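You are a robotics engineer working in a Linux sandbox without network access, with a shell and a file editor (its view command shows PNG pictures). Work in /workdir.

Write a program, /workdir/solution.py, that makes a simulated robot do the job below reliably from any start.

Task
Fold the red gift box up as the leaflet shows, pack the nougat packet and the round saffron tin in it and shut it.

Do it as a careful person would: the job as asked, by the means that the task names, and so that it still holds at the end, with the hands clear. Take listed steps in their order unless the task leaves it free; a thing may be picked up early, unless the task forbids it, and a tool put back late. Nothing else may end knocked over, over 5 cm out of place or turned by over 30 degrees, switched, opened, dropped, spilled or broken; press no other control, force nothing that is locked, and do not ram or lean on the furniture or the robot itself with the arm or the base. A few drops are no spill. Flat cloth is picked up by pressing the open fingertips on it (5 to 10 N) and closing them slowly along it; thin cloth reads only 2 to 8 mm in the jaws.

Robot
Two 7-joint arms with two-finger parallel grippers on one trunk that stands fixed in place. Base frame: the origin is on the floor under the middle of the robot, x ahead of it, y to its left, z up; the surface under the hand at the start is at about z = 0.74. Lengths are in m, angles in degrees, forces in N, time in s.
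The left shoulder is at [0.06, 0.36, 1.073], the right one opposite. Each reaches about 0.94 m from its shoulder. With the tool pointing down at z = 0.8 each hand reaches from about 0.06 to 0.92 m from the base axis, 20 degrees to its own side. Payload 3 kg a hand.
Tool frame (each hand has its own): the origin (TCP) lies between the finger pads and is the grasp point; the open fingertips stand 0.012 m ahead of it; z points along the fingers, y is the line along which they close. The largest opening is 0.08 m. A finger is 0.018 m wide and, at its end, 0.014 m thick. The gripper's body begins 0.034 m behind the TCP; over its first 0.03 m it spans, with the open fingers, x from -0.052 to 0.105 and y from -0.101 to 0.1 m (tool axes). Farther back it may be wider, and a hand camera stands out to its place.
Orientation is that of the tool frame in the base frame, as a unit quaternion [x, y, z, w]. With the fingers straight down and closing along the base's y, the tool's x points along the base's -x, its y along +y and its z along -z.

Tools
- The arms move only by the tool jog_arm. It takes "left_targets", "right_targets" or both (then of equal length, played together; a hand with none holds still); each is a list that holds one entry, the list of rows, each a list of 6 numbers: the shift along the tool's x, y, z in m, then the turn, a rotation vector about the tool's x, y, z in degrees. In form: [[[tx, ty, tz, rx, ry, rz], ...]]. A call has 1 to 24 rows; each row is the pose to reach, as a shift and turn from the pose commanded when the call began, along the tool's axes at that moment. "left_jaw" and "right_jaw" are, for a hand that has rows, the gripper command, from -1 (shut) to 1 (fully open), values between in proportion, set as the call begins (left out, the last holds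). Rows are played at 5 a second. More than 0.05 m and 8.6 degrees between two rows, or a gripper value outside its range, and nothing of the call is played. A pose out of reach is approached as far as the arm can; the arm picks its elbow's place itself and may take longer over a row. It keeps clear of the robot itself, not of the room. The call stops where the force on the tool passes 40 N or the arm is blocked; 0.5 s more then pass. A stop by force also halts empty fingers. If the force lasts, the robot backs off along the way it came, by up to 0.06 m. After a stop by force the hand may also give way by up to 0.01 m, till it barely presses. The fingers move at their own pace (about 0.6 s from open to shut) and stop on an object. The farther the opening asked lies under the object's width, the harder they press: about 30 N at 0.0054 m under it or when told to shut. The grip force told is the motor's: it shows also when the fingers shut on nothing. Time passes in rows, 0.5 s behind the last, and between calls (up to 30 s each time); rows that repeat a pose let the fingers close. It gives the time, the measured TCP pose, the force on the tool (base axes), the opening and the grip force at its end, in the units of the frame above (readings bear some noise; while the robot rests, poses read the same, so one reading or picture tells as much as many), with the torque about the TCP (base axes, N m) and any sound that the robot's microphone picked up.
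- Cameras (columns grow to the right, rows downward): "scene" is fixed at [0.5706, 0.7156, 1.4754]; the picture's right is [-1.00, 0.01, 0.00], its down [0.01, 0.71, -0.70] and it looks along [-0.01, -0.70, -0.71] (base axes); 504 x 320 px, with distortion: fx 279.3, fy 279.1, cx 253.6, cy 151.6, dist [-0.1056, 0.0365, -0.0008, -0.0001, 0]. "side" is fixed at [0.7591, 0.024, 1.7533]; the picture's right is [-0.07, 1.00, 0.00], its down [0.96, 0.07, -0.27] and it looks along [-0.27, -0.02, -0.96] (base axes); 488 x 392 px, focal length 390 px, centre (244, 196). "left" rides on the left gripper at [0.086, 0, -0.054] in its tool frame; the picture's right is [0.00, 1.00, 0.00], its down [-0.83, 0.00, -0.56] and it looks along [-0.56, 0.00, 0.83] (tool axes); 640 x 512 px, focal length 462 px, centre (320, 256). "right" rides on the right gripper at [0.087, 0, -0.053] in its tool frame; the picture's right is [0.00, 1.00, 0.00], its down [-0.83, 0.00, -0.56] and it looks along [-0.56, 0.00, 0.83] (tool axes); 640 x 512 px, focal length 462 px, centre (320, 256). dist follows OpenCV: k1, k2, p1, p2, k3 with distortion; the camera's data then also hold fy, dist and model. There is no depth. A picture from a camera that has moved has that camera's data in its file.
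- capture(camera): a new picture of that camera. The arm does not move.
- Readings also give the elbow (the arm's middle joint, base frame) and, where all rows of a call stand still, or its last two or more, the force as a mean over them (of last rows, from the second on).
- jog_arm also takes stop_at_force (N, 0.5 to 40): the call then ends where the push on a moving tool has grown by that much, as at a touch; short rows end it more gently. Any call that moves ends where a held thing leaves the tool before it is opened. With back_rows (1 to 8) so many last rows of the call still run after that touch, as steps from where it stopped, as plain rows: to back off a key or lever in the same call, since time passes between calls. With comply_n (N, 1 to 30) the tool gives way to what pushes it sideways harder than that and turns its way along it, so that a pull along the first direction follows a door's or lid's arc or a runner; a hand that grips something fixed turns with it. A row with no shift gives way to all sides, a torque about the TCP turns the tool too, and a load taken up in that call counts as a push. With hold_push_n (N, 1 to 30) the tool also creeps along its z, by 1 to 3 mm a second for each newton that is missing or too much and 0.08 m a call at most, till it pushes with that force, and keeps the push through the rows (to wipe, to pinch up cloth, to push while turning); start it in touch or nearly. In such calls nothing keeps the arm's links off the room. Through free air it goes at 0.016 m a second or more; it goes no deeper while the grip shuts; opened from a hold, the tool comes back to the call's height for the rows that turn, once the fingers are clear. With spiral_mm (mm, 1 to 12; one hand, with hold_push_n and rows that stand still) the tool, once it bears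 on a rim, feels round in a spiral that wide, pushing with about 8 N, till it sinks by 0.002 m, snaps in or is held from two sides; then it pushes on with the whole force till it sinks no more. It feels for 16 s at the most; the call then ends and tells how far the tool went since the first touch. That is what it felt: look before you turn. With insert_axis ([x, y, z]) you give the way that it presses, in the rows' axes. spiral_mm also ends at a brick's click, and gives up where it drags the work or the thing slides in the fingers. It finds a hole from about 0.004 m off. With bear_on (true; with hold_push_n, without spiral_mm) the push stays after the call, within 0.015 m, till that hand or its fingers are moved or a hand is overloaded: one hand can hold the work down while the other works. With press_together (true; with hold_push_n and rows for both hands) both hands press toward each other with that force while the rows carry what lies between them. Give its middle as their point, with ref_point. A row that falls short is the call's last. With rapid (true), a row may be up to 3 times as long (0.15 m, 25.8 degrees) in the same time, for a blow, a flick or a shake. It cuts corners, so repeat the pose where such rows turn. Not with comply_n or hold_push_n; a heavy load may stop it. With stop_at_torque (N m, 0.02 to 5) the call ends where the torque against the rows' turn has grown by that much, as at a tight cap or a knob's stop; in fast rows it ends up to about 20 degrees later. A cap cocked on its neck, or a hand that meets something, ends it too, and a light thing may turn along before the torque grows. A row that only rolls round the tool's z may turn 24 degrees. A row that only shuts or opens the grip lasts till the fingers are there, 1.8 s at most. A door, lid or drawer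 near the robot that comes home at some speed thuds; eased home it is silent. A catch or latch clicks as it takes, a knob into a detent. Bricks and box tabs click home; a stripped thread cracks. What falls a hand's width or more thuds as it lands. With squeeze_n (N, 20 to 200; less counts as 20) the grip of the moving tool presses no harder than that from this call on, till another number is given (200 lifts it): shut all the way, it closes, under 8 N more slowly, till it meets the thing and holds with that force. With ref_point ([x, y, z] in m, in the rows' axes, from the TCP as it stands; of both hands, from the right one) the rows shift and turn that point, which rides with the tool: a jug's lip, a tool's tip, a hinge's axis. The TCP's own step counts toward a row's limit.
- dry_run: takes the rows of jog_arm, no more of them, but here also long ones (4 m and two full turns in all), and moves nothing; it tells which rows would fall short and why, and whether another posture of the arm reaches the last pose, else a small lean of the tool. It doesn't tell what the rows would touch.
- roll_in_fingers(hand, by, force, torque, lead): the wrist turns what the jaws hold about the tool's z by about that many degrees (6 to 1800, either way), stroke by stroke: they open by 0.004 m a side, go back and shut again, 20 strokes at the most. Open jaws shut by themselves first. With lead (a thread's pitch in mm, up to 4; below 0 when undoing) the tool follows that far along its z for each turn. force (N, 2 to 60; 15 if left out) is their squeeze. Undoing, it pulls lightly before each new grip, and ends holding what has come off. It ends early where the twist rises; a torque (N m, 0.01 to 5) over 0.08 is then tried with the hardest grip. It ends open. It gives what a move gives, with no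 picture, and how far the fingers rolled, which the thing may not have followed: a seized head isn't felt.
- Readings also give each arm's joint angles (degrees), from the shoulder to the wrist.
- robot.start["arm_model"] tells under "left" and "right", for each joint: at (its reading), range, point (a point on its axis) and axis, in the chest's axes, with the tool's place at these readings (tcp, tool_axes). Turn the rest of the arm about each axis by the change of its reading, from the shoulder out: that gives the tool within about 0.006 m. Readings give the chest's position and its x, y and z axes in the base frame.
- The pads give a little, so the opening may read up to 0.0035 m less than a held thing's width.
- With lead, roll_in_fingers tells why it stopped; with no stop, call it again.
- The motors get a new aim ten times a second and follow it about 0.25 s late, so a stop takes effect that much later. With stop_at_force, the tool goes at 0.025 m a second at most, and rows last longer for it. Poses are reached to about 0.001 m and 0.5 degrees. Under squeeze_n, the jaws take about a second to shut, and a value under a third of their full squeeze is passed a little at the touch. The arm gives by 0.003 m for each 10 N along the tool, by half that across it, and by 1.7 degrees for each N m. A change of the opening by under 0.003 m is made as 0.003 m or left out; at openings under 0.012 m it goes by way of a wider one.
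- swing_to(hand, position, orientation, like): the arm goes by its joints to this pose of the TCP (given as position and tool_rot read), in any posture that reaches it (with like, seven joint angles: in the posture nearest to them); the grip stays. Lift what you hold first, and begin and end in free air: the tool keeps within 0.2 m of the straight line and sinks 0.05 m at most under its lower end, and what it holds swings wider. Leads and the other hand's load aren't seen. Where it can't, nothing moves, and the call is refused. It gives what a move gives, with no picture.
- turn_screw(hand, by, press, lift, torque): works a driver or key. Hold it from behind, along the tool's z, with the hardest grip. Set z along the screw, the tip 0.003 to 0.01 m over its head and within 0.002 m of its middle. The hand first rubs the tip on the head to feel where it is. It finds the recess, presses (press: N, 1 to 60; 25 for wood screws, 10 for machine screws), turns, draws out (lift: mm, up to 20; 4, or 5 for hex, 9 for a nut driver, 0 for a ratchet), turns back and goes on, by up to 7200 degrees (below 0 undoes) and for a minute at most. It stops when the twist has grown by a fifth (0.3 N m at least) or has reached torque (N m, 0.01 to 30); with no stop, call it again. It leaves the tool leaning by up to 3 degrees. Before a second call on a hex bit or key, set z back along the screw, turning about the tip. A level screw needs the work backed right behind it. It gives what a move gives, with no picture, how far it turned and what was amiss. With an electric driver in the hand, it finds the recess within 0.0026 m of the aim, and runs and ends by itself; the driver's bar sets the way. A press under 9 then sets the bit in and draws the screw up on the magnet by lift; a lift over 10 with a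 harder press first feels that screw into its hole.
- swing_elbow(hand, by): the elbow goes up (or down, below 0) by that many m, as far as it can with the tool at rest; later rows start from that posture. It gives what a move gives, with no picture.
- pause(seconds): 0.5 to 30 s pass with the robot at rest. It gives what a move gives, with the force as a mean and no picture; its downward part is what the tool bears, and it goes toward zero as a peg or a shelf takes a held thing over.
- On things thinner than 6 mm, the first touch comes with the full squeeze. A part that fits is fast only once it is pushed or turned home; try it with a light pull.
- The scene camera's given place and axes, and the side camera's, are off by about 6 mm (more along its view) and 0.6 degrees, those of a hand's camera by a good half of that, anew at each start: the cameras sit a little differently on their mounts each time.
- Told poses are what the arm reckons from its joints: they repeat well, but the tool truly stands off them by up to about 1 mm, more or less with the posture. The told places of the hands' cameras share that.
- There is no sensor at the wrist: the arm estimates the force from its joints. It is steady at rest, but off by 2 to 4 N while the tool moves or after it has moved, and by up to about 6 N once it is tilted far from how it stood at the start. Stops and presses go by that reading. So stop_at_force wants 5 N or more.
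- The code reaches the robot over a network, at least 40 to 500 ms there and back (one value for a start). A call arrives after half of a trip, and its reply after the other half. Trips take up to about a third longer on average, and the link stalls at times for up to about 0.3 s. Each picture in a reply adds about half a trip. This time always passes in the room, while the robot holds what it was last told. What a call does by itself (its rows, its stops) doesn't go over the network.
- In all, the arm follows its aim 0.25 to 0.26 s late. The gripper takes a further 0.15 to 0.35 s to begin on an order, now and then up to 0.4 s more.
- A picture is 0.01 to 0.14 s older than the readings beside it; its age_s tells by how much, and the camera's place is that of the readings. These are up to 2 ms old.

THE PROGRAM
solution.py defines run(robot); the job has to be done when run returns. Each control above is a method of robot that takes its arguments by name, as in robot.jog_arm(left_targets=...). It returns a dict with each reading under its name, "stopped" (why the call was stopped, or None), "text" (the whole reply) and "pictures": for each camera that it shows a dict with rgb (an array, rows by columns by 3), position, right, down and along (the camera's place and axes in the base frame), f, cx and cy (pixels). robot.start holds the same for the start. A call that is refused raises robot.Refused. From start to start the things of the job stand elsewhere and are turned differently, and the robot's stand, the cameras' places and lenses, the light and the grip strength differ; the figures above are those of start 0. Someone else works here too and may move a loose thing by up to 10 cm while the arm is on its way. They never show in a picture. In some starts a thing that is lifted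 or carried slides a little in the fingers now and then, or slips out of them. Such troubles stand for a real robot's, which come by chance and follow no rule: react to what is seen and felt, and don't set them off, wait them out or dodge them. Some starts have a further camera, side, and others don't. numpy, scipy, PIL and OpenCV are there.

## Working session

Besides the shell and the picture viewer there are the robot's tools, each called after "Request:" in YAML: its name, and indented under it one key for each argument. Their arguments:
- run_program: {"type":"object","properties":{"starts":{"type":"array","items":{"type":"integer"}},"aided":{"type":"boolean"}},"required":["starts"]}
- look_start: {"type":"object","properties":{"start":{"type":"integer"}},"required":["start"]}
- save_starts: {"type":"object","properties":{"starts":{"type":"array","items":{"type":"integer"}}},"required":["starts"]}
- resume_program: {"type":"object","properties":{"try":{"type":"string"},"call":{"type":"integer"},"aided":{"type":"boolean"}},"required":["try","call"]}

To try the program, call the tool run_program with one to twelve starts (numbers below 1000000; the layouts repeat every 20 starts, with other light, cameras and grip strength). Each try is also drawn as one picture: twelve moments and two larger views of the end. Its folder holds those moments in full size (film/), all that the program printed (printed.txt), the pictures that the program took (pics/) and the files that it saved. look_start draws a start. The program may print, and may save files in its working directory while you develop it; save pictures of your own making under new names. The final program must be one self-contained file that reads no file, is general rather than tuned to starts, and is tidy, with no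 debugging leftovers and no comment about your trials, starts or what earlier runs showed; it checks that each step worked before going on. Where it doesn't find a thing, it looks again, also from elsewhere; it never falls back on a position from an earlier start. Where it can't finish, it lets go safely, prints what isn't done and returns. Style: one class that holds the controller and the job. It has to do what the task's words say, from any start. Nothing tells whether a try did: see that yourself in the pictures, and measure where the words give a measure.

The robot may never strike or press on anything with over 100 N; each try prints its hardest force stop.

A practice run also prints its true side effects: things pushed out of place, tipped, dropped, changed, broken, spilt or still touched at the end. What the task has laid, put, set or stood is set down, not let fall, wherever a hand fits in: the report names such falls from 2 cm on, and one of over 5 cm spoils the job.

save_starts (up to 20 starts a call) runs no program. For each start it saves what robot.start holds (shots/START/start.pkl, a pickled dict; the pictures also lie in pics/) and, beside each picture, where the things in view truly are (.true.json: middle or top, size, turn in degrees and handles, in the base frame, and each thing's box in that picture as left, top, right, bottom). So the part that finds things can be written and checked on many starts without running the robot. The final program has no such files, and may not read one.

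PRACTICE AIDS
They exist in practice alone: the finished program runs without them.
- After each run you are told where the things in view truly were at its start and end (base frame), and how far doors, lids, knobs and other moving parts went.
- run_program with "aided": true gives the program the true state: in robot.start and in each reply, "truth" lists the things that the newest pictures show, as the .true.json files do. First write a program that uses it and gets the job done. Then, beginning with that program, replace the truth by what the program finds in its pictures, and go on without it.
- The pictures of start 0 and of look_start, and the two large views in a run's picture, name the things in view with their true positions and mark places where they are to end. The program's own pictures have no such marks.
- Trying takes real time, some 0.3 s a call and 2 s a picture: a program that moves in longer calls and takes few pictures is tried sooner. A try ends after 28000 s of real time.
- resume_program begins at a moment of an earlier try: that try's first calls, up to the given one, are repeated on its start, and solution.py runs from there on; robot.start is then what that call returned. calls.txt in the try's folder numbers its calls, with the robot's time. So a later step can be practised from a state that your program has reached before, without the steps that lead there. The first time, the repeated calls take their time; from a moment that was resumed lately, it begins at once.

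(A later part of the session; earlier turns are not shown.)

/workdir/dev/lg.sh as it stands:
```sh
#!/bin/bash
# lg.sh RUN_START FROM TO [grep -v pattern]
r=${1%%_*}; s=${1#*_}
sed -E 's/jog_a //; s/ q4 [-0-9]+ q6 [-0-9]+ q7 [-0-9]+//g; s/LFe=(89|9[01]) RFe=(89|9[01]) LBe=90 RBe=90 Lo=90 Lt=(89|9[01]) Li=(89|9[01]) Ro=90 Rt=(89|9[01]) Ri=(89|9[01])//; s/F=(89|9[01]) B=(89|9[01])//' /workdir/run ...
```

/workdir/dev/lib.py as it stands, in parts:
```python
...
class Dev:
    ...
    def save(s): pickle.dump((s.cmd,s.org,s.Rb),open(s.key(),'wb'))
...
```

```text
truly, at the end (base frame, m): red gift box middle [0.487, 0.214, 0.741], turned -93.0 degrees; nougat packet middle [0.494, 0.245, 0.752], turned -2.0 degrees; red gift box inside top [0.491, 0.214, 0.742], turned -93.0 degrees; round saffron tin middle [0.483, 0.186, 0.751], turned -51.0 degrees; red gift box left wall top middle [0.491, 0.298, 0.803], turned to 96.3 degrees (shut 90.0, open 0.0); red gift box right wall top middle [0.482, 0.131, 0.803], turned to 94.0 degrees (shut 90.0, open 0.0); red gift box left lid wing middle [0.491, 0.29, 0.778], turned to 94.7 degrees (shut 90.0, open 0.0); red gift box left front ear middle [0.459, 0.3, 0.771], turned to 89.5 degrees (shut 90.0, open 0.0); red gift box left outer wall middle [0.491, 0.3, 0.772], turned to 89.6 degrees (shut 90.0, open 0.0); red gift box lid middle [0.487, 0.214, 0.801], turned to 91.5 degrees (shut 90.0, open 0.0); red gift box left inner wall middle [0.491, 0.295, 0.772], turned to 83.0 degrees (shut 90.0, open 0.0); red gift box right front ear middle [0.451, 0.133, 0.771], turned to 89.5 degrees (shut 90.0, open 0.0); red gift box right lid wing middle [0.483, 0.139, 0.778], turned to 94.6 degrees (shut 90.0, open 0.0); red gift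 box left back ear middle [0.522, 0.296, 0.77], turned to 89.5 degrees (shut 90.0, open 0.0); red gift box right outer wall middle [0.482, 0.128, 0.772], turned to 89.6 degrees (shut 90.0, open 0.0); red gift box right inner wall middle [0.482, 0.134, 0.772], turned to 85.3 degrees (shut 90.0, open 0.0)
truly, parts that move: red gift box left back ear turns from 90 (shut) to 0 (open) degrees: -0 at the start, -20.6 to 155.6 on the way, 89.5 at the end; red gift box left outer wall turns from 90 (shut) to 0 (open) degrees: 0 at the start, -0.7 to 90.5 on the way, 89.6 at the end; red gift box back wall turns from 90 (shut) to 0 (open) degrees: -0.1 at the start, -0.1 to 149.3 on the way, 90.7 at the end; red gift box left wall top turns from 90 (shut) to 0 (open) degrees: -0 at the start, -0.4 to 96.9 on the way, 96.3 at the end; red gift box left inner wall turns from 90 (shut) to 0 (open) degrees: -0 at the start, -0 to 140.7 on the way, 83 at the end; red gift box left front ear turns from 90 (shut) to 0 (open) degrees: 0 at the start, -22 to 164.4 on the way, 89.5 at the end; red gift box front wall turns from 90 (shut) to 0 (open) degrees: 0 at the start, 0 to 147.1 on the way, 89.4 at the end; red gift box left lid wing turns from 90 (shut) to 0 (open) degrees: -0 at the start, -0 to 161.6 on the way, 94.7 at the end
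The box is folded, packed and shut.

start 204: the program ran to its end; ended at 858 s after 474 calls; force stops 2, the hardest at 40 N; side effects: none; picture: runs/105_start204/film.png
truly, at the start (base frame, m): red gift box middle [0.469, 0.129, 0.741], turned -33.0 degrees; nougat packet middle [0.623, -0.387, 0.759], turned -169.0 degrees; red gift box inside top [0.471, 0.132, 0.742], turned -33.0 degrees; round saffron tin middle [0.598, -0.293, 0.758], turned -157.0 degrees; red gift box right back ear middle [0.606, 0.142, 0.741], turned to 0.0 degrees (shut 90.0, open 0.0); red gift box right lid wing middle [0.648, 0.22, 0.741], turned to 0.0 degrees (shut 90.0, open 0.0); red gift box right outer wall middle [0.567, 0.065, 0.741], turned to -0.0 degrees (shut 90.0, open 0.0); red gift box back wall middle [0.516, 0.202, 0.741], turned to -0.0 degrees (shut 90.0, open 0.0); red gift box right wall top middle [0.595, 0.047, 0.741], turned to 0.0 degrees (shut 90.0, open 0.0); red gift box lid middle [0.563, 0.274, 0.741], turned to 0.0 degrees (shut 90.0, open 0.0); red gift box right inner wall middle [0.623, 0.029, 0.741], turned to 0.0 degrees (shut 90.0, open 0.0); red gift box tuck flap middle [0.608, 0.343, 0.741], turned to -0.0 degrees (shut 90.0, open 0.0); red gift box right front ear middle [0.514, -0.002, 0.741], turned to -0.0 degrees (shut 90.0, open 0.0); red gift box left lid wing middle [0.479, 0.33, 0.741], turned to 0.0 degrees (shut 90.0, open 0.0); red gift box left back ear middle [0.425, 0.259, 0.741], turned to 0.0 degrees (shut 90.0, open 0.0); gift box leaflet middle [0.925, 0.066, 0.873], turned -94.0 degrees
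truly, at the end (base frame, m): red gift box middle [0.486, 0.213, 0.741], turned -93.0 degrees; nougat packet middle [0.492, 0.242, 0.752], turned 176.0 degrees; red gift box inside top [0.49, 0.213, 0.742], turned -93.0 degrees; round saffron tin middle [0.482, 0.183, 0.751], turned 163.0 degrees; red gift box left wall top middle [0.491, 0.297, 0.803], turned to 96.1 degrees (shut 90.0, open 0.0); red gift box right wall top middle [0.481, 0.129, 0.803], turned to 90.9 degrees (shut 90.0, open 0.0); red gift box left lid wing middle [0.49, 0.289, 0.778], turned to 93.7 degrees (shut 90.0, open 0.0); red gift box left front ear middle [0.459, 0.298, 0.771], turned to 89.5 degrees (shut 90.0, open 0.0); red gift box left outer wall middle [0.491, 0.299, 0.772], turned to 89.6 degrees (shut 90.0, open 0.0); red gift box left inner wall middle [0.491, 0.294, 0.772], turned to 83.2 degrees (shut 90.0, open 0.0); red gift box lid middle [0.486, 0.213, 0.801], turned to 91.3 degrees (shut 90.0, open 0.0); red gift box right front ear middle [0.449, 0.131, 0.771], turned to 89.5 degrees (shut 90.0, open 0.0); red gift box right lid wing middle [0.481, 0.136, 0.778], turned to 91.6 degrees (shut 90.0, open 0.0); red gift box left back ear middle [0.522, 0.295, 0.77], turned to 89.5 degrees (shut 90.0, open 0.0); red gift box right outer wall middle [0.481, 0.127, 0.772], turned to 89.6 degrees (shut 90.0, open 0.0); red gift box right inner wall middle [0.481, 0.132, 0.772], turned to 88.4 degrees (shut 90.0, open 0.0)
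truly, parts that move: red gift box right back ear turns from 90 (shut) to 0 (open) degrees: 0 at the start, -27.6 to 155 on the way, 89.5 at the end; red gift box right lid wing turns from 90 (shut) to 0 (open) degrees: 0 at the start, 0 to 166.1 on the way, 91.6 at the end; red gift box right outer wall turns from 90 (shut) to 0 (open) degrees: -0 at the start, -4.1 to 90.5 on the way, 89.6 at the end; red gift box back wall turns from 90 (shut) to 0 (open) degrees: -0 at the start, -0 to 151.8 on the way, 90.9 at the end; red gift box right wall top turns from 90 (shut) to 0 (open) degrees: 0 at the start, -0.4 to 92 on the way, 90.9 at the end; red gift box lid turns from 90 (shut) to 0 (open) degrees: 0 at the start, -30.4 to 91.5 on the way, 91.3 at the end; red gift box right inner wall turns from 90 (shut) to 0 (open) degrees: 0 at the start, 0 to 140.1 on the way, 88.4 at the end; red gift box tuck flap turns from 90 (shut) to 0 (open) degrees: -0 at the start, -36.5 to 120 on the way, 88.3 at the end
Looking again: stopped in row 6 (right hand): the held thing left the tool; the commanded pose is now the measured one
The box is folded, packed and shut.

start 205: the program ran to its end; ended at 872 s after 468 calls; force stops 0; side effects: none; picture: runs/105_start205/film.png
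truly, at the start (base frame, m): red gift box middle [0.458, 0.129, 0.741], turned -120.0 degrees; nougat packet middle [0.509, -0.336, 0.759], turned 123.0 degrees; red gift box inside top [0.461, 0.127, 0.742], turned -120.0 degrees; round saffron tin middle [0.586, -0.277, 0.758], turned 135.0 degrees; gift board middle [0.544, -0.309, 0.744], turned 127.0 degrees; red gift box left back ear middle [0.586, 0.18, 0.741], turned to 0.0 degrees (shut 90.0, open 0.0); red gift box left outer wall middle [0.516, 0.23, 0.741], turned to -0.0 degrees (shut 90.0, open 0.0); red gift box left wall top middle [0.533, 0.259, 0.741], turned to 0.0 degrees (shut 90.0, open 0.0); red gift box right lid wing middle [0.559, -0.045, 0.741], turned to 0.0 degrees (shut 90.0, open 0.0); red gift box back wall middle [0.533, 0.085, 0.741], turned to -0.0 degrees (shut 90.0, open 0.0); red gift box left lid wing middle [0.659, 0.129, 0.741], turned to 0.0 degrees (shut 90.0, open 0.0); red gift box left inner wall middle [0.549, 0.288, 0.741], turned to 0.0 degrees (shut 90.0, open 0.0); red gift box lid middle [0.608, 0.043, 0.741], turned to -0.0 degrees (shut 90.0, open 0.0); red gift box left front ear middle [0.438, 0.265, 0.741], turned to -0.0 degrees (shut 90.0, open 0.0); red gift box right back ear middle [0.478, -0.008, 0.741], turned to 0.0 degrees (shut 90.0, open 0.0); red gift box front wall middle [0.383, 0.172, 0.741], turned to 0.0 degrees (shut 90.0, open 0.0)
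truly, at the end (base frame, m): red gift box middle [0.489, 0.213, 0.741], turned -92.0 degrees; nougat packet middle [0.494, 0.244, 0.752], turned 178.0 degrees; red gift box inside top [0.493, 0.213, 0.742], turned -92.0 degrees; round saffron tin middle [0.485, 0.185, 0.751], turned 134.0 degrees; red gift box left wall top middle [0.491, 0.297, 0.803], turned to 96.1 degrees (shut 90.0, open 0.0); red gift box right wall top middle [0.487, 0.13, 0.803], turned to 89.0 degrees (shut 90.0, open 0.0); red gift box left lid wing middle [0.491, 0.289, 0.778], turned to 94.0 degrees (shut 90.0, open 0.0); red gift box left front ear middle [0.46, 0.298, 0.771], turned to 89.5 degrees (shut 90.0, open 0.0); red gift box left outer wall middle [0.491, 0.299, 0.772], turned to 89.6 degrees (shut 90.0, open 0.0); red gift box left inner wall middle [0.491, 0.294, 0.772], turned to 83.2 degrees (shut 90.0, open 0.0); red gift box lid middle [0.489, 0.213, 0.801], turned to 91.5 degrees (shut 90.0, open 0.0); red gift box right front ear middle [0.455, 0.131, 0.771], turned to 89.5 degrees (shut 90.0, open 0.0); red gift box right lid wing middle [0.487, 0.138, 0.778], turned to 94.2 degrees (shut 90.0, open 0.0); red gift box left back ear middle [0.522, 0.296, 0.77], turned to 89.5 degrees (shut 90.0, open 0.0); red gift box right outer wall middle [0.487, 0.127, 0.772], turned to 89.6 degrees (shut 90.0, open 0.0); red gift box right inner wall middle [0.487, 0.132, 0.773], turned to 90.3 degrees (shut 90.0, open 0.0)
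truly, parts that move: red gift box left back ear turns from 90 (shut) to 0 (open) degrees: 0 at the start, -22.8 to 154.9 on the way, 89.5 at the end; red gift box left outer wall turns from 90 (shut) to 0 (open) degrees: -0 at the start, -0.6 to 90.5 on the way, 89.6 at the end; red gift box left wall top turns from 90 (shut) to 0 (open) degrees: 0 at the start, -0.3 to 96.8 on the way, 96.1 at the end; red gift box right lid wing turns from 90 (shut) to 0 (open) degrees: 0 at the start, 0 to 160.6 on the way, 94.2 at the end; red gift box back wall turns from 90 (shut) to 0 (open) degrees: -0 at the start, -0 to 150.1 on the way, 90.7 at the end; red gift box left lid wing turns from 90 (shut) to 0 (open) degrees: 0 at the start, 0 to 159.8 on the way, 94 at the end; red gift box left inner wall turns from 90 (shut) to 0 (open) degrees: 0 at the start, 0 to 141.5 on the way, 83.2 at the end; red gift box lid turns from 90 (shut) to 0 (open) degrees: -0 at the start, -21.7 to 91.5 on the way, 91.5 at the end
The box is folded, packed and shut.

start 206: the program ran to its end; ended at 864 s after 466 calls; force stops 0; side effects: none; picture: runs/105_start206/film.png
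truly, at the start (base frame, m): red gift box middle [0.495, 0.1, 0.741], turned -81.0 degrees; nougat packet middle [0.489, -0.337, 0.759], turned -150.0 degrees; red gift box inside top [0.499, 0.101, 0.742], turned -81.0 degrees; round saffron tin middle [0.435, -0.257, 0.758], turned -138.0 degrees; red gift box left lid wing middle [0.65, 0.228, 0.741], turned to 0.0 degrees (shut 90.0, open 0.0); red gift box left back ear middle [0.561, 0.221, 0.741], turned to 0.0 degrees (shut 90.0, open 0.0); red gift box lid middle [0.665, 0.128, 0.741], turned to -0.0 degrees (shut 90.0, open 0.0); red gift box back wall middle [0.581, 0.114, 0.741], turned to -0.0 degrees (shut 90.0, open 0.0); red gift box tuck flap middle [0.747, 0.142, 0.741], turned to -0.0 degrees (shut 90.0, open 0.0); red gift box left outer wall middle [0.476, 0.215, 0.741], turned to -0.0 degrees (shut 90.0, open 0.0); red gift box left wall top middle [0.47, 0.248, 0.741], turned to 0.0 degrees (shut 90.0, open 0.0); red gift box left inner wall middle [0.465, 0.281, 0.741], turned to 0.0 degrees (shut 90.0, open 0.0); red gift box right lid wing middle [0.683, 0.029, 0.741], turned to 0.0 degrees (shut 90.0, open 0.0); red gift box right back ear middle [0.597, 0.007, 0.741], turned to 0.0 degrees (shut 90.0, open 0.0); gift board middle [0.464, -0.3, 0.744], turned -146.0 degrees; red gift box left front ear middle [0.393, 0.193, 0.741], turned to -0.0 degrees (shut 90.0, open 0.0)
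truly, at the end (base frame, m): red gift box middle [0.487, 0.213, 0.741], turned -91.0 degrees; nougat packet middle [0.491, 0.244, 0.752], turned 179.0 degrees; red gift box inside top [0.491, 0.213, 0.742], turned -91.0 degrees; round saffron tin middle [0.483, 0.186, 0.751], turned -139.0 degrees; red gift box left wall top middle [0.489, 0.297, 0.803], turned to 94.3 degrees (shut 90.0, open 0.0); red gift box right wall top middle [0.485, 0.129, 0.803], turned to 91.0 degrees (shut 90.0, open 0.0); red gift box left lid wing middle [0.489, 0.289, 0.778], turned to 93.9 degrees (shut 90.0, open 0.0); red gift box left front ear middle [0.458, 0.298, 0.771], turned to 89.5 degrees (shut 90.0, open 0.0); red gift box left outer wall middle [0.489, 0.299, 0.772], turned to 89.6 degrees (shut 90.0, open 0.0); red gift box left inner wall middle [0.489, 0.294, 0.772], turned to 85.0 degrees (shut 90.0, open 0.0); red gift box lid middle [0.487, 0.213, 0.801], turned to 91.3 degrees (shut 90.0, open 0.0); red gift box right front ear middle [0.454, 0.13, 0.771], turned to 89.5 degrees (shut 90.0, open 0.0); red gift box right lid wing middle [0.485, 0.137, 0.778], turned to 94.3 degrees (shut 90.0, open 0.0); red gift box left back ear middle [0.52, 0.296, 0.77], turned to 89.5 degrees (shut 90.0, open 0.0); red gift box right outer wall middle [0.485, 0.127, 0.772], turned to 89.6 degrees (shut 90.0, open 0.0); red gift box right inner wall middle [0.485, 0.132, 0.772], turned to 88.3 degrees (shut 90.0, open 0.0)
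truly, parts that move: red gift box left lid wing turns from 90 (shut) to 0 (open) degrees: 0 at the start, 0 to 160 on the way, 93.9 at the end; red gift box left back ear turns from 90 (shut) to 0 (open) degrees: 0 at the start, -22.7 to 156.7 on the way, 89.5 at the end; red gift box lid turns from 90 (shut) to 0 (open) degrees: -0 at the start, -26.4 to 91.5 on the way, 91.3 at the end; red gift box back wall turns from 90 (shut) to 0 (open) degrees: -0 at the start, -0 to 150.1 on the way, 90.8 at the end; red gift box tuck flap turns from 90 (shut) to 0 (open) degrees: -0 at the start, -34.1 to 121.1 on the way, 88.2 at the end; red gift box left outer wall turns from 90 (shut) to 0 (open) degrees: -0 at the start, -0.7 to 90.4 on the way, 89.6 at the end; red gift box left wall top turns from 90 (shut) to 0 (open) degrees: 0 at the start, -0.4 to 95.4 on the way, 94.3 at the end; red gift box left inner wall turns from 90 (shut) to 0 (open) degrees: 0 at the start, 0 to 140.4 on the way, 85 at the end
The box is folded, packed and shut.

start 207: the program ran to its end; ended at 902 s after 428 calls; force stops 0; side effects: none; picture: runs/105_start207/film.png
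truly, at the start (base frame, m): red gift box middle [0.511, 0.16, 0.741], turned -30.0 degrees; nougat packet middle [0.658, -0.121, 0.759], turned -120.0 degrees; red gift box inside top [0.513, 0.164, 0.742], turned -30.0 degrees; round saffron tin middle [0.571, -0.079, 0.758], turned -108.0 degrees; red gift box lid middle [0.597, 0.31, 0.741], turned to 0.0 degrees (shut 90.0, open 0.0); red gift box back wall middle [0.554, 0.236, 0.741], turned to -0.0 degrees (shut 90.0, open 0.0); red gift box right lid wing middle [0.685, 0.261, 0.741], turned to 0.0 degrees (shut 90.0, open 0.0); red gift box tuck flap middle [0.639, 0.381, 0.741], turned to -0.0 degrees (shut 90.0, open 0.0); red gift box left lid wing middle [0.511, 0.361, 0.741], turned to 0.0 degrees (shut 90.0, open 0.0); red gift box right back ear middle [0.647, 0.18, 0.741], turned to 0.0 degrees (shut 90.0, open 0.0); red gift box left back ear middle [0.46, 0.288, 0.741], turned to 0.0 degrees (shut 90.0, open 0.0); red gift box right outer wall middle [0.612, 0.102, 0.741], turned to -0.0 degrees (shut 90.0, open 0.0); red gift box left outer wall middle [0.41, 0.219, 0.741], turned to -0.0 degrees (shut 90.0, open 0.0); red gift box right wall top middle [0.641, 0.085, 0.741], turned to 0.0 degrees (shut 90.0, open 0.0); red gift box left wall top middle [0.381, 0.235, 0.741], turned to -0.0 degrees (shut 90.0, open 0.0); red gift box right inner wall middle [0.67, 0.069, 0.741], turned to 0.0 degrees (shut 90.0, open 0.0)
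truly, at the end (base frame, m): red gift box middle [0.486, 0.215, 0.741], turned -94.0 degrees; nougat packet middle [0.494, 0.243, 0.752], turned 179.0 degrees; red gift box inside top [0.49, 0.215, 0.742], turned -94.0 degrees; round saffron tin middle [0.482, 0.188, 0.751], turned -111.0 degrees; red gift box left wall top middle [0.491, 0.299, 0.803], turned to 96.2 degrees (shut 90.0, open 0.0); red gift box right wall top middle [0.481, 0.132, 0.803], turned to 93.9 degrees (shut 90.0, open 0.0); red gift box left lid wing middle [0.491, 0.291, 0.778], turned to 94.2 degrees (shut 90.0, open 0.0); red gift box left front ear middle [0.46, 0.301, 0.771], turned to 89.5 degrees (shut 90.0, open 0.0); red gift box left outer wall middle [0.491, 0.301, 0.772], turned to 89.6 degrees (shut 90.0, open 0.0); red gift box left inner wall middle [0.491, 0.296, 0.772], turned to 83.1 degrees (shut 90.0, open 0.0); red gift box lid middle [0.486, 0.215, 0.801], turned to 91.5 degrees (shut 90.0, open 0.0); red gift box right front ear middle [0.449, 0.134, 0.771], turned to 89.5 degrees (shut 90.0, open 0.0); red gift box right lid wing middle [0.481, 0.139, 0.778], turned to 91.5 degrees (shut 90.0, open 0.0); red gift box left back ear middle [0.522, 0.297, 0.77], turned to 89.5 degrees (shut 90.0, open 0.0); red gift box right outer wall middle [0.481, 0.129, 0.772], turned to 89.6 degrees (shut 90.0, open 0.0); red gift box right inner wall middle [0.481, 0.135, 0.772], turned to 85.5 degrees (shut 90.0, open 0.0)
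truly, parts that move: red gift box lid turns from 90 (shut) to 0 (open) degrees: 0 at the start, -25.8 to 91.5 on the way, 91.5 at the end; red gift box back wall turns from 90 (shut) to 0 (open) degrees: -0 at the start, -0 to 150.6 on the way, 90.7 at the end; red gift box right lid wing turns from 90 (shut) to 0 (open) degrees: 0 at the start, 0 to 170.3 on the way, 91.5 at the end; red gift box tuck flap turns from 90 (shut) to 0 (open) degrees: -0 at the start, -33.9 to 122.2 on the way, 88.1 at the end; red gift box left lid wing turns from 90 (shut) to 0 (open) degrees: 0 at the start, 0 to 160.4 on the way, 94.2 at the end; red gift box right back ear turns from 90 (shut) to 0 (open) degrees: 0 at the start, -24.4 to 153.9 on the way, 89.5 at the end; red gift box left back ear turns from 90 (shut) to 0 (open) degrees: 0 at the start, -24.4 to 154.8 on the way, 89.5 at the end; red gift box right outer wall turns from 90 (shut) to 0 (open) degrees: -0 at the start, -10.9 to 90.5 on the way, 89.6 at the end
The box is folded, packed and shut.
```

```bash
cd /workdir; cmp job.py solution.py && echo same; ls runs | tail -12; ls runs/105_start202; cat tmp/l.sh; cat tmp/ck.py; for s in runs/105_*; do echo $s; cat $s/printed.txt; done
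```

```text
same
103_start113
104_start113
105_start200
105_start201
105_start202
105_start203
105_start204
105_start205
105_start206
105_start207
105_start213
105_start218
calls.txt
film
film.png
pics
printed.txt
solution.py
#!/bin/bash
W=${W:-260} /workdir/dev/lg.sh $1 $2 $3 "${4:-pause|feel_edge}" | sed -E 's/LFe=90 |LBe=90 |RFe=90 |RBe=90 |tuck=[0-9] |Lo=90 Lt=[0-9]+ Li=[0-9]+ //g; s/; the commanded pose is now the measured one//; s/\(the readings are from after the stop\)//; s/the force on the tool passed its limit/LIMIT/'
import re,glob,sys,numpy as np
for f in sorted(sum([glob.glob('runs/%s_start*/log.txt'%r) for r in sys.argv[1:]],[])):
    L=open(f).read().split('\n#'); st={}; out={}; err=''; done=set()
    for b in L:
        m=re.findall(r'\n      \[.*',b)
        if m: st=dict((k,int(v)) for k,v in re.findall(r'(\w+)=(-?\d+)',m[-1])); err=m[-1].strip().split(']')[0][1:]
        h=re.match(r'(\d+) jog_a (click_tabs|fold_side_wall):(\d+) \| (\w) p\[ *(-?\d+) +(-?\d+) +(-?\d+)\] F\[ *(-?\d+) +(-?\d+) +(-?\d+)\] w(\d+)',b)
        if h and h[2]=='click_tabs' and abs(int(h[5]))>70:
            S=h[4].upper()
            o,t,i=[st.get(S+k,0) for k in 'oti']
            if S not in out: out[S]=['#'+h[1]+'['+err+']']
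            out[S].append('%d/%d w%s f%s%s'%(t,t+i,h[11],h[10],'!' if 'limit' in b else '~' if 'left the' in b else '')+(' CLICK' if 'click,' in b or 'heard: click' in b else ''))
    for S,v in out.items(): print(f[5:-8].replace('_start',':').ljust(8),S,' | '.join(v[7:20]) if len(v)>9 else '-')
runs/105_start200
Looking again: stopped in row 1 (right hand): the held thing left the tool; the commanded pose is now the measured one
Looking again: the saffron tin is no longer where it was
The box is folded, packed and shut.
runs/105_start201
The box is folded, packed and shut.
runs/105_start202
The box is folded, packed and shut.
runs/105_start203
The box is folded, packed and shut.
runs/105_start204
Looking again: stopped in row 6 (right hand): the held thing left the tool; the commanded pose is now the measured one
The box is folded, packed and shut.
runs/105_start205
The box is folded, packed and shut.
runs/105_start206
The box is folded, packed and shut.
runs/105_start207
The box is folded, packed and shut.
runs/105_start213
The box is folded, packed and shut.
runs/105_start218
The box is folded, packed and shut.
```

View /workdir/runs/105_start202/film.png

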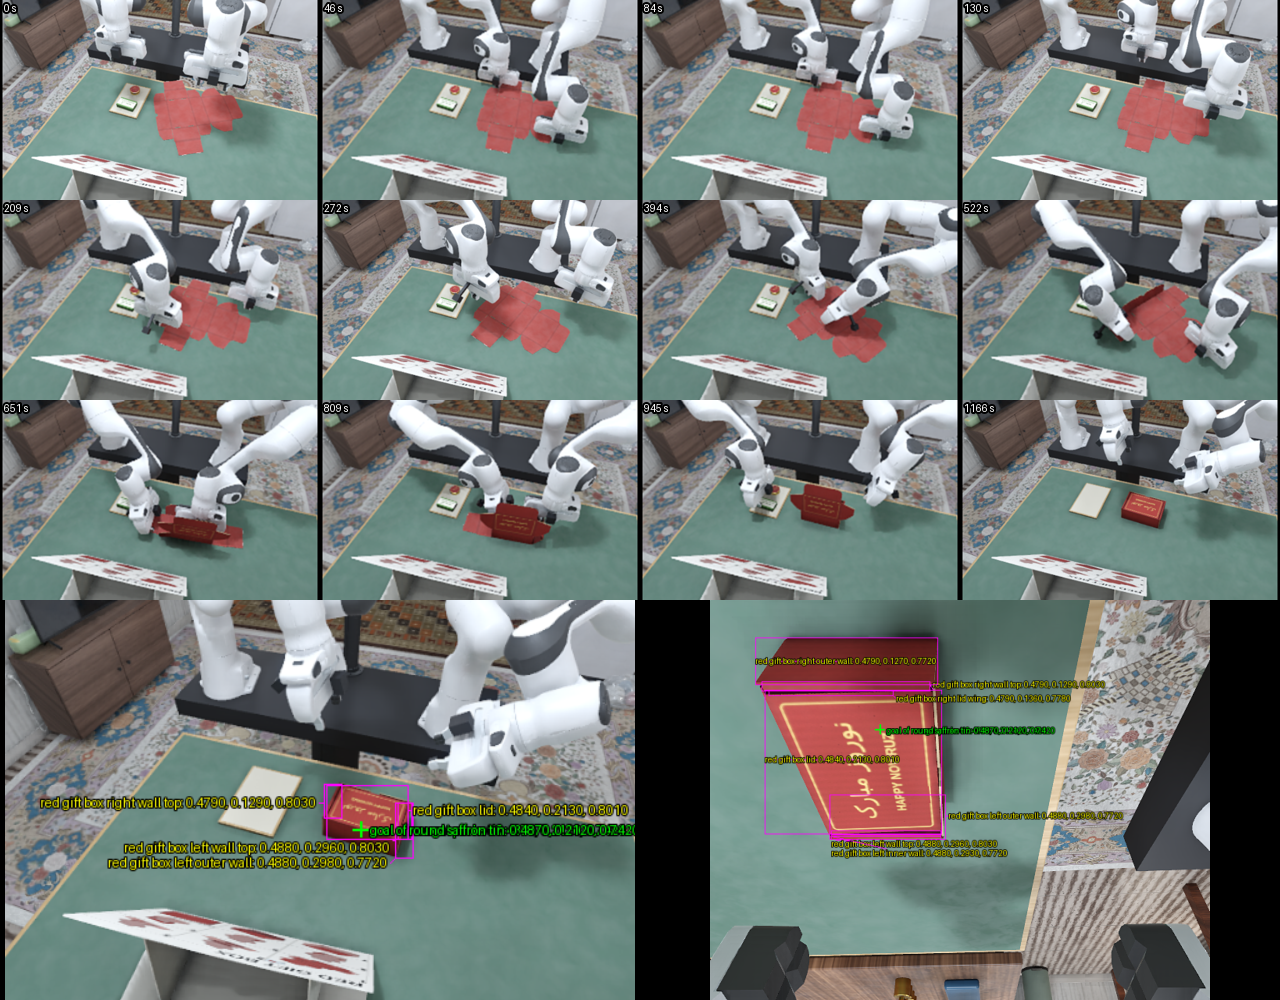

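```bash
cd /workdir; head -5 runs/105_start202/calls.txt | cut -c1-300; for s in runs/105_*; do echo == $s; grep -n -i -E "stop|limit" $s/calls.txt | grep -v stop_at_force | cut -c1-260 | head -12; done
```

```text
1 1.4 s pause
2 1.6 s capture
3 1.9 s capture
4 2.2 s capture
5 4.8 s jog_arm
== runs/105_start200
== runs/105_start201
== runs/105_start202
== runs/105_start203
== runs/105_start204
== runs/105_start205
== runs/105_start206
== runs/105_start207
== runs/105_start213
== runs/105_start218
```

```bash
cd /workdir; python - <<'E'
from PIL import Image
import glob
fs=sorted(glob.glob('runs/105_start*/film.png'))
W=Image.new('RGB',(1280,5*260),'black')
from PIL import ImageDraw
for i,f in enumerate(fs):
    im=Image.open(f).convert('RGB')
    a=im.crop((0,600,1280,1000)).resize((640,200*1)).resize((640,200))
    s=sorted(glob.glob(f.replace('film.png','film/*')))
    last=Image.open(s[-1]).convert('RGB')
    W.paste(im.crop((120,640,1220,1000)).resize((640,260)),((i%2)*640,(i//2)*260))
    ImageDraw.Draw(W).text(((i%2)*640+4,(i//2)*260+4),f.split('/')[1],fill='white')
W.save('tmp/ends105.png')
print(s)
E
```

```text
['runs/105_start218/film/00_0s.png', 'runs/105_start218/film/01_29s.png', 'runs/105_start218/film/02_62s.png', 'runs/105_start218/film/03_97s.png', 'runs/105_start218/film/04_131s.png', 'runs/105_start218/film/05_192s.png', 'runs/105_start218/film/06_311s.png', 'runs/105_start218/film/07_438s.png', 'runs/105_start218/film/08_568s.png', 'runs/105_start218/film/09_664s.png', 'runs/105_start218/film/10_781s.png', 'runs/105_start218/film/11_868s.png']
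```

View /workdir/tmp/ends105.png

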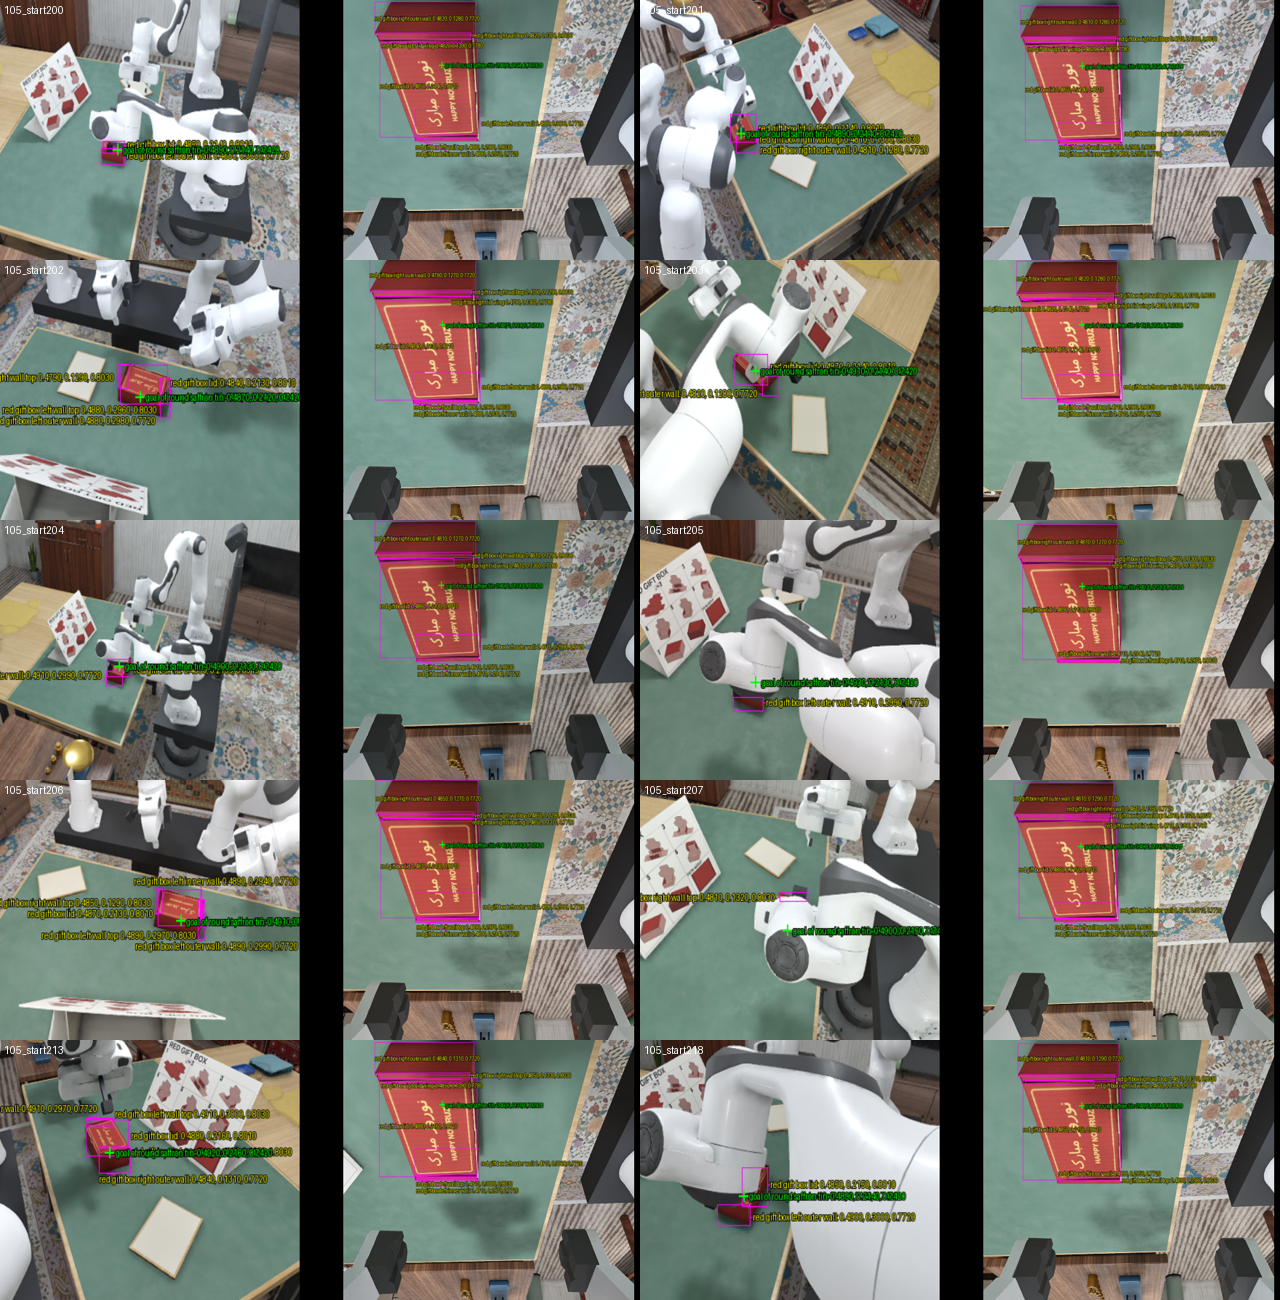

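```bash
cd /workdir; sed -n 1,260p runs/105_start202/calls.txt | awk '{printf "%s:%s:%s ", $1,$2,substr($4,1,3)} END{print ""}' | fold -w 220; ls runs/105_start202/pics | head -80 | tr '\n' ' '
```

```text
1:1.4:pau 2:1.6:cap 3:1.9:cap 4:2.2:cap 5:4.8:jog 6:6.1:pau 7:6.3:cap 8:6.6:cap 9:11.0:jog 10:12.4:pau 11:12.6:cap 12:12.8:cap 13:15.2:jog 14:16.6:pau 15:16.8:cap 16:17.0:cap 17:19.5:jog 18:20.8:pau 19:21.0:cap 20:21.3:c
ap 21:23.3:jog 22:24.7:pau 23:24.9:cap 24:25.1:cap 25:27.2:jog 26:28.5:pau 27:28.7:cap 28:29.0:cap 29:30.2:jog 30:32.3:jog 31:34.4:jog 32:35.2:jog 33:40.7:jog 34:42.0:jog 35:43.1:jog 36:44.1:jog 37:45.0:jog 38:46.3:jog 3
9:48.2:jog 40:49.6:pau 41:49.8:cap 42:50.1:cap 43:50.4:cap 44:53.5:jog 45:54.9:pau 46:55.0:cap 47:55.3:cap 48:59.7:jog 49:61.1:pau 50:61.3:cap 51:61.6:cap 52:64.0:jog 53:65.4:pau 54:65.6:cap 55:65.9:cap 56:68.2:jog 57:69
.6:pau 58:69.8:cap 59:70.1:cap 60:72.5:jog 61:73.8:pau 62:74.0:cap 63:74.3:cap 64:76.3:jog 65:77.7:pau 66:77.9:cap 67:78.1:cap 68:79.4:jog 69:81.5:jog 70:83.5:jog 71:84.4:jog 72:86.3:jog 73:88.0:jog 74:89.4:pau 75:89.5:c
ap 76:89.8:cap 77:90.1:cap 78:93.0:jog 79:94.4:pau 80:94.5:cap 81:94.8:cap 82:99.2:jog 83:100.6:pau 84:100.7:cap 85:101.0:cap 86:103.4:jog 87:104.9:pau 88:105.1:cap 89:105.4:cap 90:107.8:jog 91:109.2:pau 92:109.4:cap 93:
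109.6:cap 94:112.2:jog 95:113.6:pau 96:113.8:cap 97:114.0:cap 98:116.1:jog 99:117.5:pau 100:117.6:cap 101:117.9:cap 102:119.2:jog 103:121.2:jog 104:123.3:jog 105:124.2:jog 106:126.7:jog 107:128.3:jog 108:129.7:pau 109:12
9.9:cap 110:130.2:cap 111:130.4:cap 112:133.5:jog 113:134.8:pau 114:135.0:cap 115:135.3:cap 116:139.7:jog 117:141.1:pau 118:141.3:cap 119:141.6:cap 120:143.9:jog 121:145.3:pau 122:145.5:cap 123:145.8:cap 124:148.3:jog 12
5:149.7:pau 126:149.9:cap 127:150.2:cap 128:155.9:jog 129:157.3:pau 130:157.5:cap 131:157.8:cap 132:159.9:jog 133:161.3:pau 134:161.4:cap 135:161.7:cap 136:163.0:jog 137:165.1:jog 138:167.1:jog 139:168.0:jog 140:171.5:jo
g 141:173.2:jog 142:174.6:pau 143:174.8:cap 144:175.1:cap 145:175.4:cap 146:181.2:jog 147:182.5:pau 148:182.7:cap 149:183.0:cap 150:187.5:jog 151:188.9:pau 152:189.1:cap 153:189.4:cap 154:191.7:jog 155:193.1:pau 156:193.
3:cap 157:193.6:cap 158:196.0:jog 159:197.5:pau 160:197.8:cap 161:198.1:cap 162:203.4:jog 163:204.8:pau 164:205.0:cap 165:205.3:cap 166:207.3:jog 167:208.7:pau 168:208.9:cap 169:209.2:cap 170:210.4:jog 171:212.5:jog 172:
214.6:jog 173:215.5:jog 174:218.4:jog 175:220.9:jog 176:222.4:pau 177:222.6:cap 178:222.8:cap 179:223.1:cap 180:229.7:jog 181:231.0:pau 182:231.2:cap 183:231.5:cap 184:235.9:jog 185:237.3:pau 186:237.5:cap 187:237.8:cap 
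188:240.1:jog 189:241.5:pau 190:241.7:cap 191:242.0:cap 192:244.4:jog 193:245.7:pau 194:245.9:cap 195:246.2:cap 196:251.4:jog 197:252.8:pau 198:252.9:cap 199:253.3:cap 200:255.4:jog 201:256.8:pau 202:257.0:cap 203:257.3:
cap 204:258.7:jog 205:260.8:jog 206:262.9:jog 207:263.7:jog 208:267.1:jog 209:269.5:jog 210:270.8:pau 211:271.0:cap 212:271.4:cap 213:271.6:cap 214:277.0:jog 215:278.4:pau 216:278.6:cap 217:278.9:cap 218:283.4:jog 219:28
4.7:pau 220:284.9:cap 221:285.2:cap 222:287.5:jog 223:288.9:pau 224:289.1:cap 225:289.4:cap 226:291.8:jog 227:293.2:pau 228:293.3:cap 229:293.6:cap 230:299.2:jog 231:300.6:pau 232:300.7:cap 233:301.0:cap 234:303.0:jog 23
5:304.4:pau 236:304.6:cap 237:304.8:cap 238:306.0:jog 239:308.1:jog 240:310.2:jog 241:311.1:jog 242:316.0:jog 243:317.7:jog 244:319.0:pau 245:319.3:cap 246:319.6:cap 247:319.9:cap 248:324.8:jog 249:326.2:pau 250:326.4:ca
p 251:326.7:cap 252:331.1:jog 253:332.5:pau 254:332.6:cap 255:332.9:cap 256:335.3:jog 257:336.6:pau 258:336.8:cap 259:337.1:cap 260:339.5:jog 
000_left.json 000_left.png 000_right.json 000_right.png 000_scene.json 000_scene.png 000_side.json 000_side.png 002_left.json 002_left.png 003_right.json 003_right.png 004_scene.json 004_scene.png 007_left.json 007_left.png 008_right.json 008_right.png 012_left.json 012_left.png 013_right.json 013_right.png 017_left.json 017_left.png 018_right.json 018_right.png 021_left.json 021_left.png 022_right.json 022_right.png 026_left.json 026_left.png 027_right.json 027_right.png 031_left.json 031_left.png 032_right.json 032_right.png 048_left.json 048_left.png 049_right.json 049_right.png 050_scene.json 050_scene.png 053_left.json 053_left.png 054_right.json 054_right.png 058_left.json 058_left.png 059_right.json 059_right.png 063_left.json 063_left.png 064_right.json 064_right.png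 067_left.json 067_left.png 068_right.json 068_right.png 072_left.json 072_left.png 073_right.json 073_right.png 077_left.json 077_left.png 078_right.json 078_right.png 088_left.json 088_left.png 089_right.json 089_right.png 090_scene.json 090_scene.png 093_left.json 093_left.png 094_right.json 094_right.png 098_left.json 098_left.png 
```

```bash
cd /workdir; cat dev/h.py; cat dev/lg.sh; ls dev tmp | head -150 | tr '\n' ' '
```

```text
"""Practice harness: logs the job against the truth, saves states for resuming."""
import sys,pickle,glob,os,time,traceback
sys.path.insert(0,'/workdir')
import numpy as np
import job
from job import *
np.set_printoptions(precision=1,suppress=True,linewidth=220)
SHORT={'front wall':'F','back wall':'B','lid':'lid','tuck flap':'tuck','left front ear':'LFe','right front ear':'RFe','left back ear':'LBe','right back ear':'RBe','left outer wall':'Lo','left wall top':'Lt','left inner wall':'Li','right outer wall':'Ro','right wall top':'Rt','right inner wall':'Ri','left lid wing':'Lw','right lid wing':'Rw'}
class Spy:
    def __init__(s,r): s.r=r; s.start=r.start; s.n=0; s.truth={}; s.now={}; s.Refused=r.Refused; s.see(r.start); s.worst=[999,0,0]
    def see(s,r):
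        if 'truth' in r: s.now={t['name']:t for t in r['truth']}; s.truth.update(s.now)
    def __getattr__(s,k):
        f=getattr(s.r,k)
        def g(**a):
            r=f(**a); s.n+=1; s.see(r); s.after(k,a,r); return r
        return g
class Dev(GiftBoxJob):
    verbose=True
    def __init__(s,robot,resume=None,at=None,box=None):
        spy=Spy(robot); spy.after=s.after; s.said=None; s.out=open('log.txt','w')
        if resume:
            st=pickle.load(open('/workdir/runs/%03d_start%d/state_%03d.pkl'%resume,'rb')); s.__dict__.update(dict(clicks=0,leaflet=ACROSS*0+800),**st); s.robot=spy; spy.n=at or resume[2]
            if at: s.reading=robot.start; s.aim={h:s.measured(h) for h in NAME}; s.box=s.box if box is None else box
        else: super().__init__(spy)
    def log(s,*a): print(*a,file=s.out,flush=True)
    def say(s,*a): s.log(*a); print(*a)
    def state(s):
        b=s.robot.truth.get('red gift box'); o=''
        if b and s.box is not None:
            e=to_frame(s.box,np.array(b['centre'])*1000-TABLE); o='[%+.0f %+.0f %+.0f%s] '%(e[0],e[1],wrapped(b['yaw']-s.box[2]),' tilt%d'%b['tilt'] if b['tilt'] else '')
        for k,v in SHORT.items():
            t=s.robot.truth.get('red gift box '+k)
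            if t and abs(t['now'])>2.5: o+='%s=%.0f '%(v,t['now'])
        for k in('nougat packet','round saffron tin'):
            t=s.robot.truth.get(k)
            if t and s.box is not None and getattr(s,'items',0): o+='%s%s%s '%(k[:3],to_frame(s.box,np.array(t['centre'])*1000-TABLE).round().astype(int),'tilt%d'%t['tilt'] if t.get('tilt') else '')
        return o
    def find_gift(s,g): s.items=1; return super().find_gift(g)
    def spot(s,v,g,*a):
        r=super().spot(v,g,*a); t=s.robot.truth.get('round saffron tin' if g is TIN or g.name==TIN.name else g.name)
        s.log('   spot %.2f'%r[0],np.array(r[1]),t and np.array(t['centre'][:2])*1000-r[1][:2]); return r
    def after(s,k,a,r):
        f=sys._getframe(2); names=[]
        while f and len(names)<3:
            if f.f_code.co_filename.endswith('job.py') and f.f_code.co_name not in('order','move','go','set_jaw','look','wait','<listcomp>'): names.append('%s:%d'%(f.f_code.co_name,f.f_lineno))
            f=f.f_back
        o='#%d %s %s'%(s.robot.n,k[:5],names[0] if names else '')
        if k=='capture': o+=' '+a['camera']
        else:
            s.reading=r
            for h in NAME:
                if NAME[h]+'_targets' in a or a.get('hand')==NAME[h]:
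                    q=r[NAME[h]+'_joint angles']; F=s.force(h) if s.box is not None else np.zeros(3)
                    o+=' | %s p%s F%s w%.0f q4 %.0f q6 %.0f q7 %.0f'%(NAME[h][0],to_frame((0,0,0) if s.box is None else s.box,s.measured(h)[0]).round().astype(int),F.round().astype(int),s.opening(h),q[3],q[5],q[6])
            for l in r['text'].split('\n'):
                if not l.startswith(('t:','left_','right_','chest','left joints','right joints','stops so far')): o+='\n   >> '+l[:250]
            if r['stopped'] and 'left the tool' not in r['stopped']: print('STOP',s.robot.n,names,r['stopped'][:90])
        st=s.state()
        if st!=s.said: o+='\n      '+st
        s.said=st; s.log(o)
    def mark(s,tag):
        pickle.dump({k:v for k,v in s.__dict__.items() if k not in('robot','out')},open('state_%03d.pkl'%s.robot.n,'wb'))
        (s.say if tag=='end' else s.log)('== %d t%.0f %s %s'%(s.robot.n,s.reading['t'],tag,s.state()))
    def fit_box(s,*a,**k):
        n=super().fit_box(*a,**k); s.log('   fit',n,np.array(s.box),s.state()[:14],*['%s %s'%(c[0],np.r_[e[:3],e[3:]*10]) for c,e in s.mount_error.items() if k.get('calibrate')]); return n
    def locate_leaflet(s):
        super().locate_leaflet(); s.log('   leaflet',s.leaflet[::8].astype(int),'goal',s.route()[-1])
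    def search(s,*a):
        r=super().search(*a); s.log('   match %.2f'%r[0]); return r
    def feel_edge(s,hand,finger,outward,expected):
        r=super().feel_edge(hand,finger,outward,expected); s.log('   felt %+.1f low %.1f'%(r[0]-expected,r[1]),s.state()[:14]); return r
    def shows(s,v,P):
        r=super().shows(v,P); s.log('   shows card %.2f mat %.2f edge %.2f'%(r[0].mean(),r[1].mean(),(1-r[0]-r[1]).max(axis=0).mean())); return r
    def whole(s,skip=0):
        ok=s.steps(*['begin_box','raise_back_wall','crease_back_wall','turn_for_ears',('fold_ears',LEFT),('fold_ears',RIGHT),'straighten_walls','fold_left_wall','fold_right_wall',('pack',NOUGAT),('pack',TIN),'fold_wings','shut_box'][skip:])
        s.clear_hands(); s.mark('end')
    fine=()
    def move(s,ways,**k):
        f=sys._getframe(1)
        while f.f_code.co_name in('go','set_jaw'): f=f.f_back
        if f.f_code.co_name not in s.fine: return super().move(ways,**k)
        for ps in zip(*ways.values()): super().move({h:[p] for h,p in zip(ways,ps)},**k)
    def steps(s,*steps):
        for st in steps:
            name,*args=st if isinstance(st,tuple) else (st,)
            try: getattr(s,name)(*args)
            except Trouble as e: s.say('TROUBLE',name,e); return False
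            s.mark(name+''.join(' %s'%(getattr(a,'name',a),) for a in args))
        return True
#!/bin/bash
# lg.sh RUN_START FROM TO [grep -v pattern]
r=${1%%_*}; s=${1#*_}
sed -E 's/jog_a //; s/ q4 [-0-9]+ q6 [-0-9]+ q7 [-0-9]+//g; s/LFe=(89|9[01]) RFe=(89|9[01]) LBe=90 RBe=90 Lo=90 Lt=(89|9[01]) Li=(89|9[01]) Ro=90 Rt=(89|9[01]) Ri=(89|9[01])//; s/F=(89|9[01]) B=(89|9[01])//' /workdir/runs/$(printf %03d $r)_start$s/log.txt | paste -sd' ' | sed 's/  */ /g; s/ #/\n#/g; s/ == [^#]*/\n/g' | awk -v a=$2 -v b=$3 '{n=substr($1,2)+0} n>=a&&n<=b' | grep -v -E "${4:-zzzz}" | sed -E 's/ \| / /g; s/\[ /[/g; s/captu //' | cut -c1-${W:-150}
dev: __pycache__ build.py dry.py fake.py geom.py h.py kin.py l2.sh lg.sh lib.py ops.py out.sh show.py vis.py  tmp: a.png all_left.png all_right.png all_scene.png all_side.png b.png c2.py c3.py c4.py c5.py cal.py chain.py ck.py col.py d1.py d2.py d3.py dry.py dry2.py e1.py ed.py ends105.png g.py g2.py g3.py g4.py g5.py g6.py g7.py it.py it2.py jumps.py k1.py l.sh lf.py lf2.py lf3.py map.py o.png o1.txt outl.py ov.py p.py q1.py spots.py st sw.py t.py t1.py t2.py tab.py v.py 
```

```bash
cd /workdir; for f in runs/100_*/log.txt runs/101_*/log.txt; do n=$(grep -c "drag_blank" $f); s=$(grep "drag_blank" -A2 $f | grep -c -E "limit|blocked"); d=$(grep -c "locate_leaflet" $f); echo "$f drag calls $n stops $s leaflet $d"; done; for s in runs/105_*; do echo $s $(ls $s/pics | grep -c "scene.png"); done
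```

```text
runs/100_start10/log.txt drag calls 8 stops 0 leaflet 6
runs/100_start14/log.txt drag calls 6 stops 0 leaflet 6
runs/100_start16/log.txt drag calls 24 stops 0 leaflet 12
runs/100_start17/log.txt drag calls 23 stops 0 leaflet 12
runs/100_start3/log.txt drag calls 13 stops 0 leaflet 9
runs/100_start5/log.txt drag calls 17 stops 0 leaflet 9
runs/100_start8/log.txt drag calls 16 stops 0 leaflet 9
runs/100_start9/log.txt drag calls 16 stops 0 leaflet 9
runs/101_start100/log.txt drag calls 11 stops 0 leaflet 6
runs/101_start101/log.txt drag calls 16 stops 0 leaflet 9
runs/101_start102/log.txt drag calls 26 stops 2 leaflet 15
runs/101_start104/log.txt drag calls 8 stops 0 leaflet 6
runs/101_start105/log.txt drag calls 17 stops 0 leaflet 9
runs/101_start107/log.txt drag calls 8 stops 0 leaflet 6
runs/101_start111/log.txt drag calls 14 stops 0 leaflet 9
runs/101_start112/log.txt drag calls 8 stops 0 leaflet 6
runs/101_start113/log.txt drag calls 8 stops 0 leaflet 6
runs/101_start115/log.txt drag calls 13 stops 0 leaflet 9
runs/101_start118/log.txt drag calls 13 stops 0 leaflet 9
runs/101_start119/log.txt drag calls 13 stops 0 leaflet 9
runs/105_start200 3
runs/105_start201 4
runs/105_start202 9
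runs/105_start203 3
runs/105_start204 4
runs/105_start205 4
runs/105_start206 4
runs/105_start207 3
runs/105_start213 5
runs/105_start218 4
```

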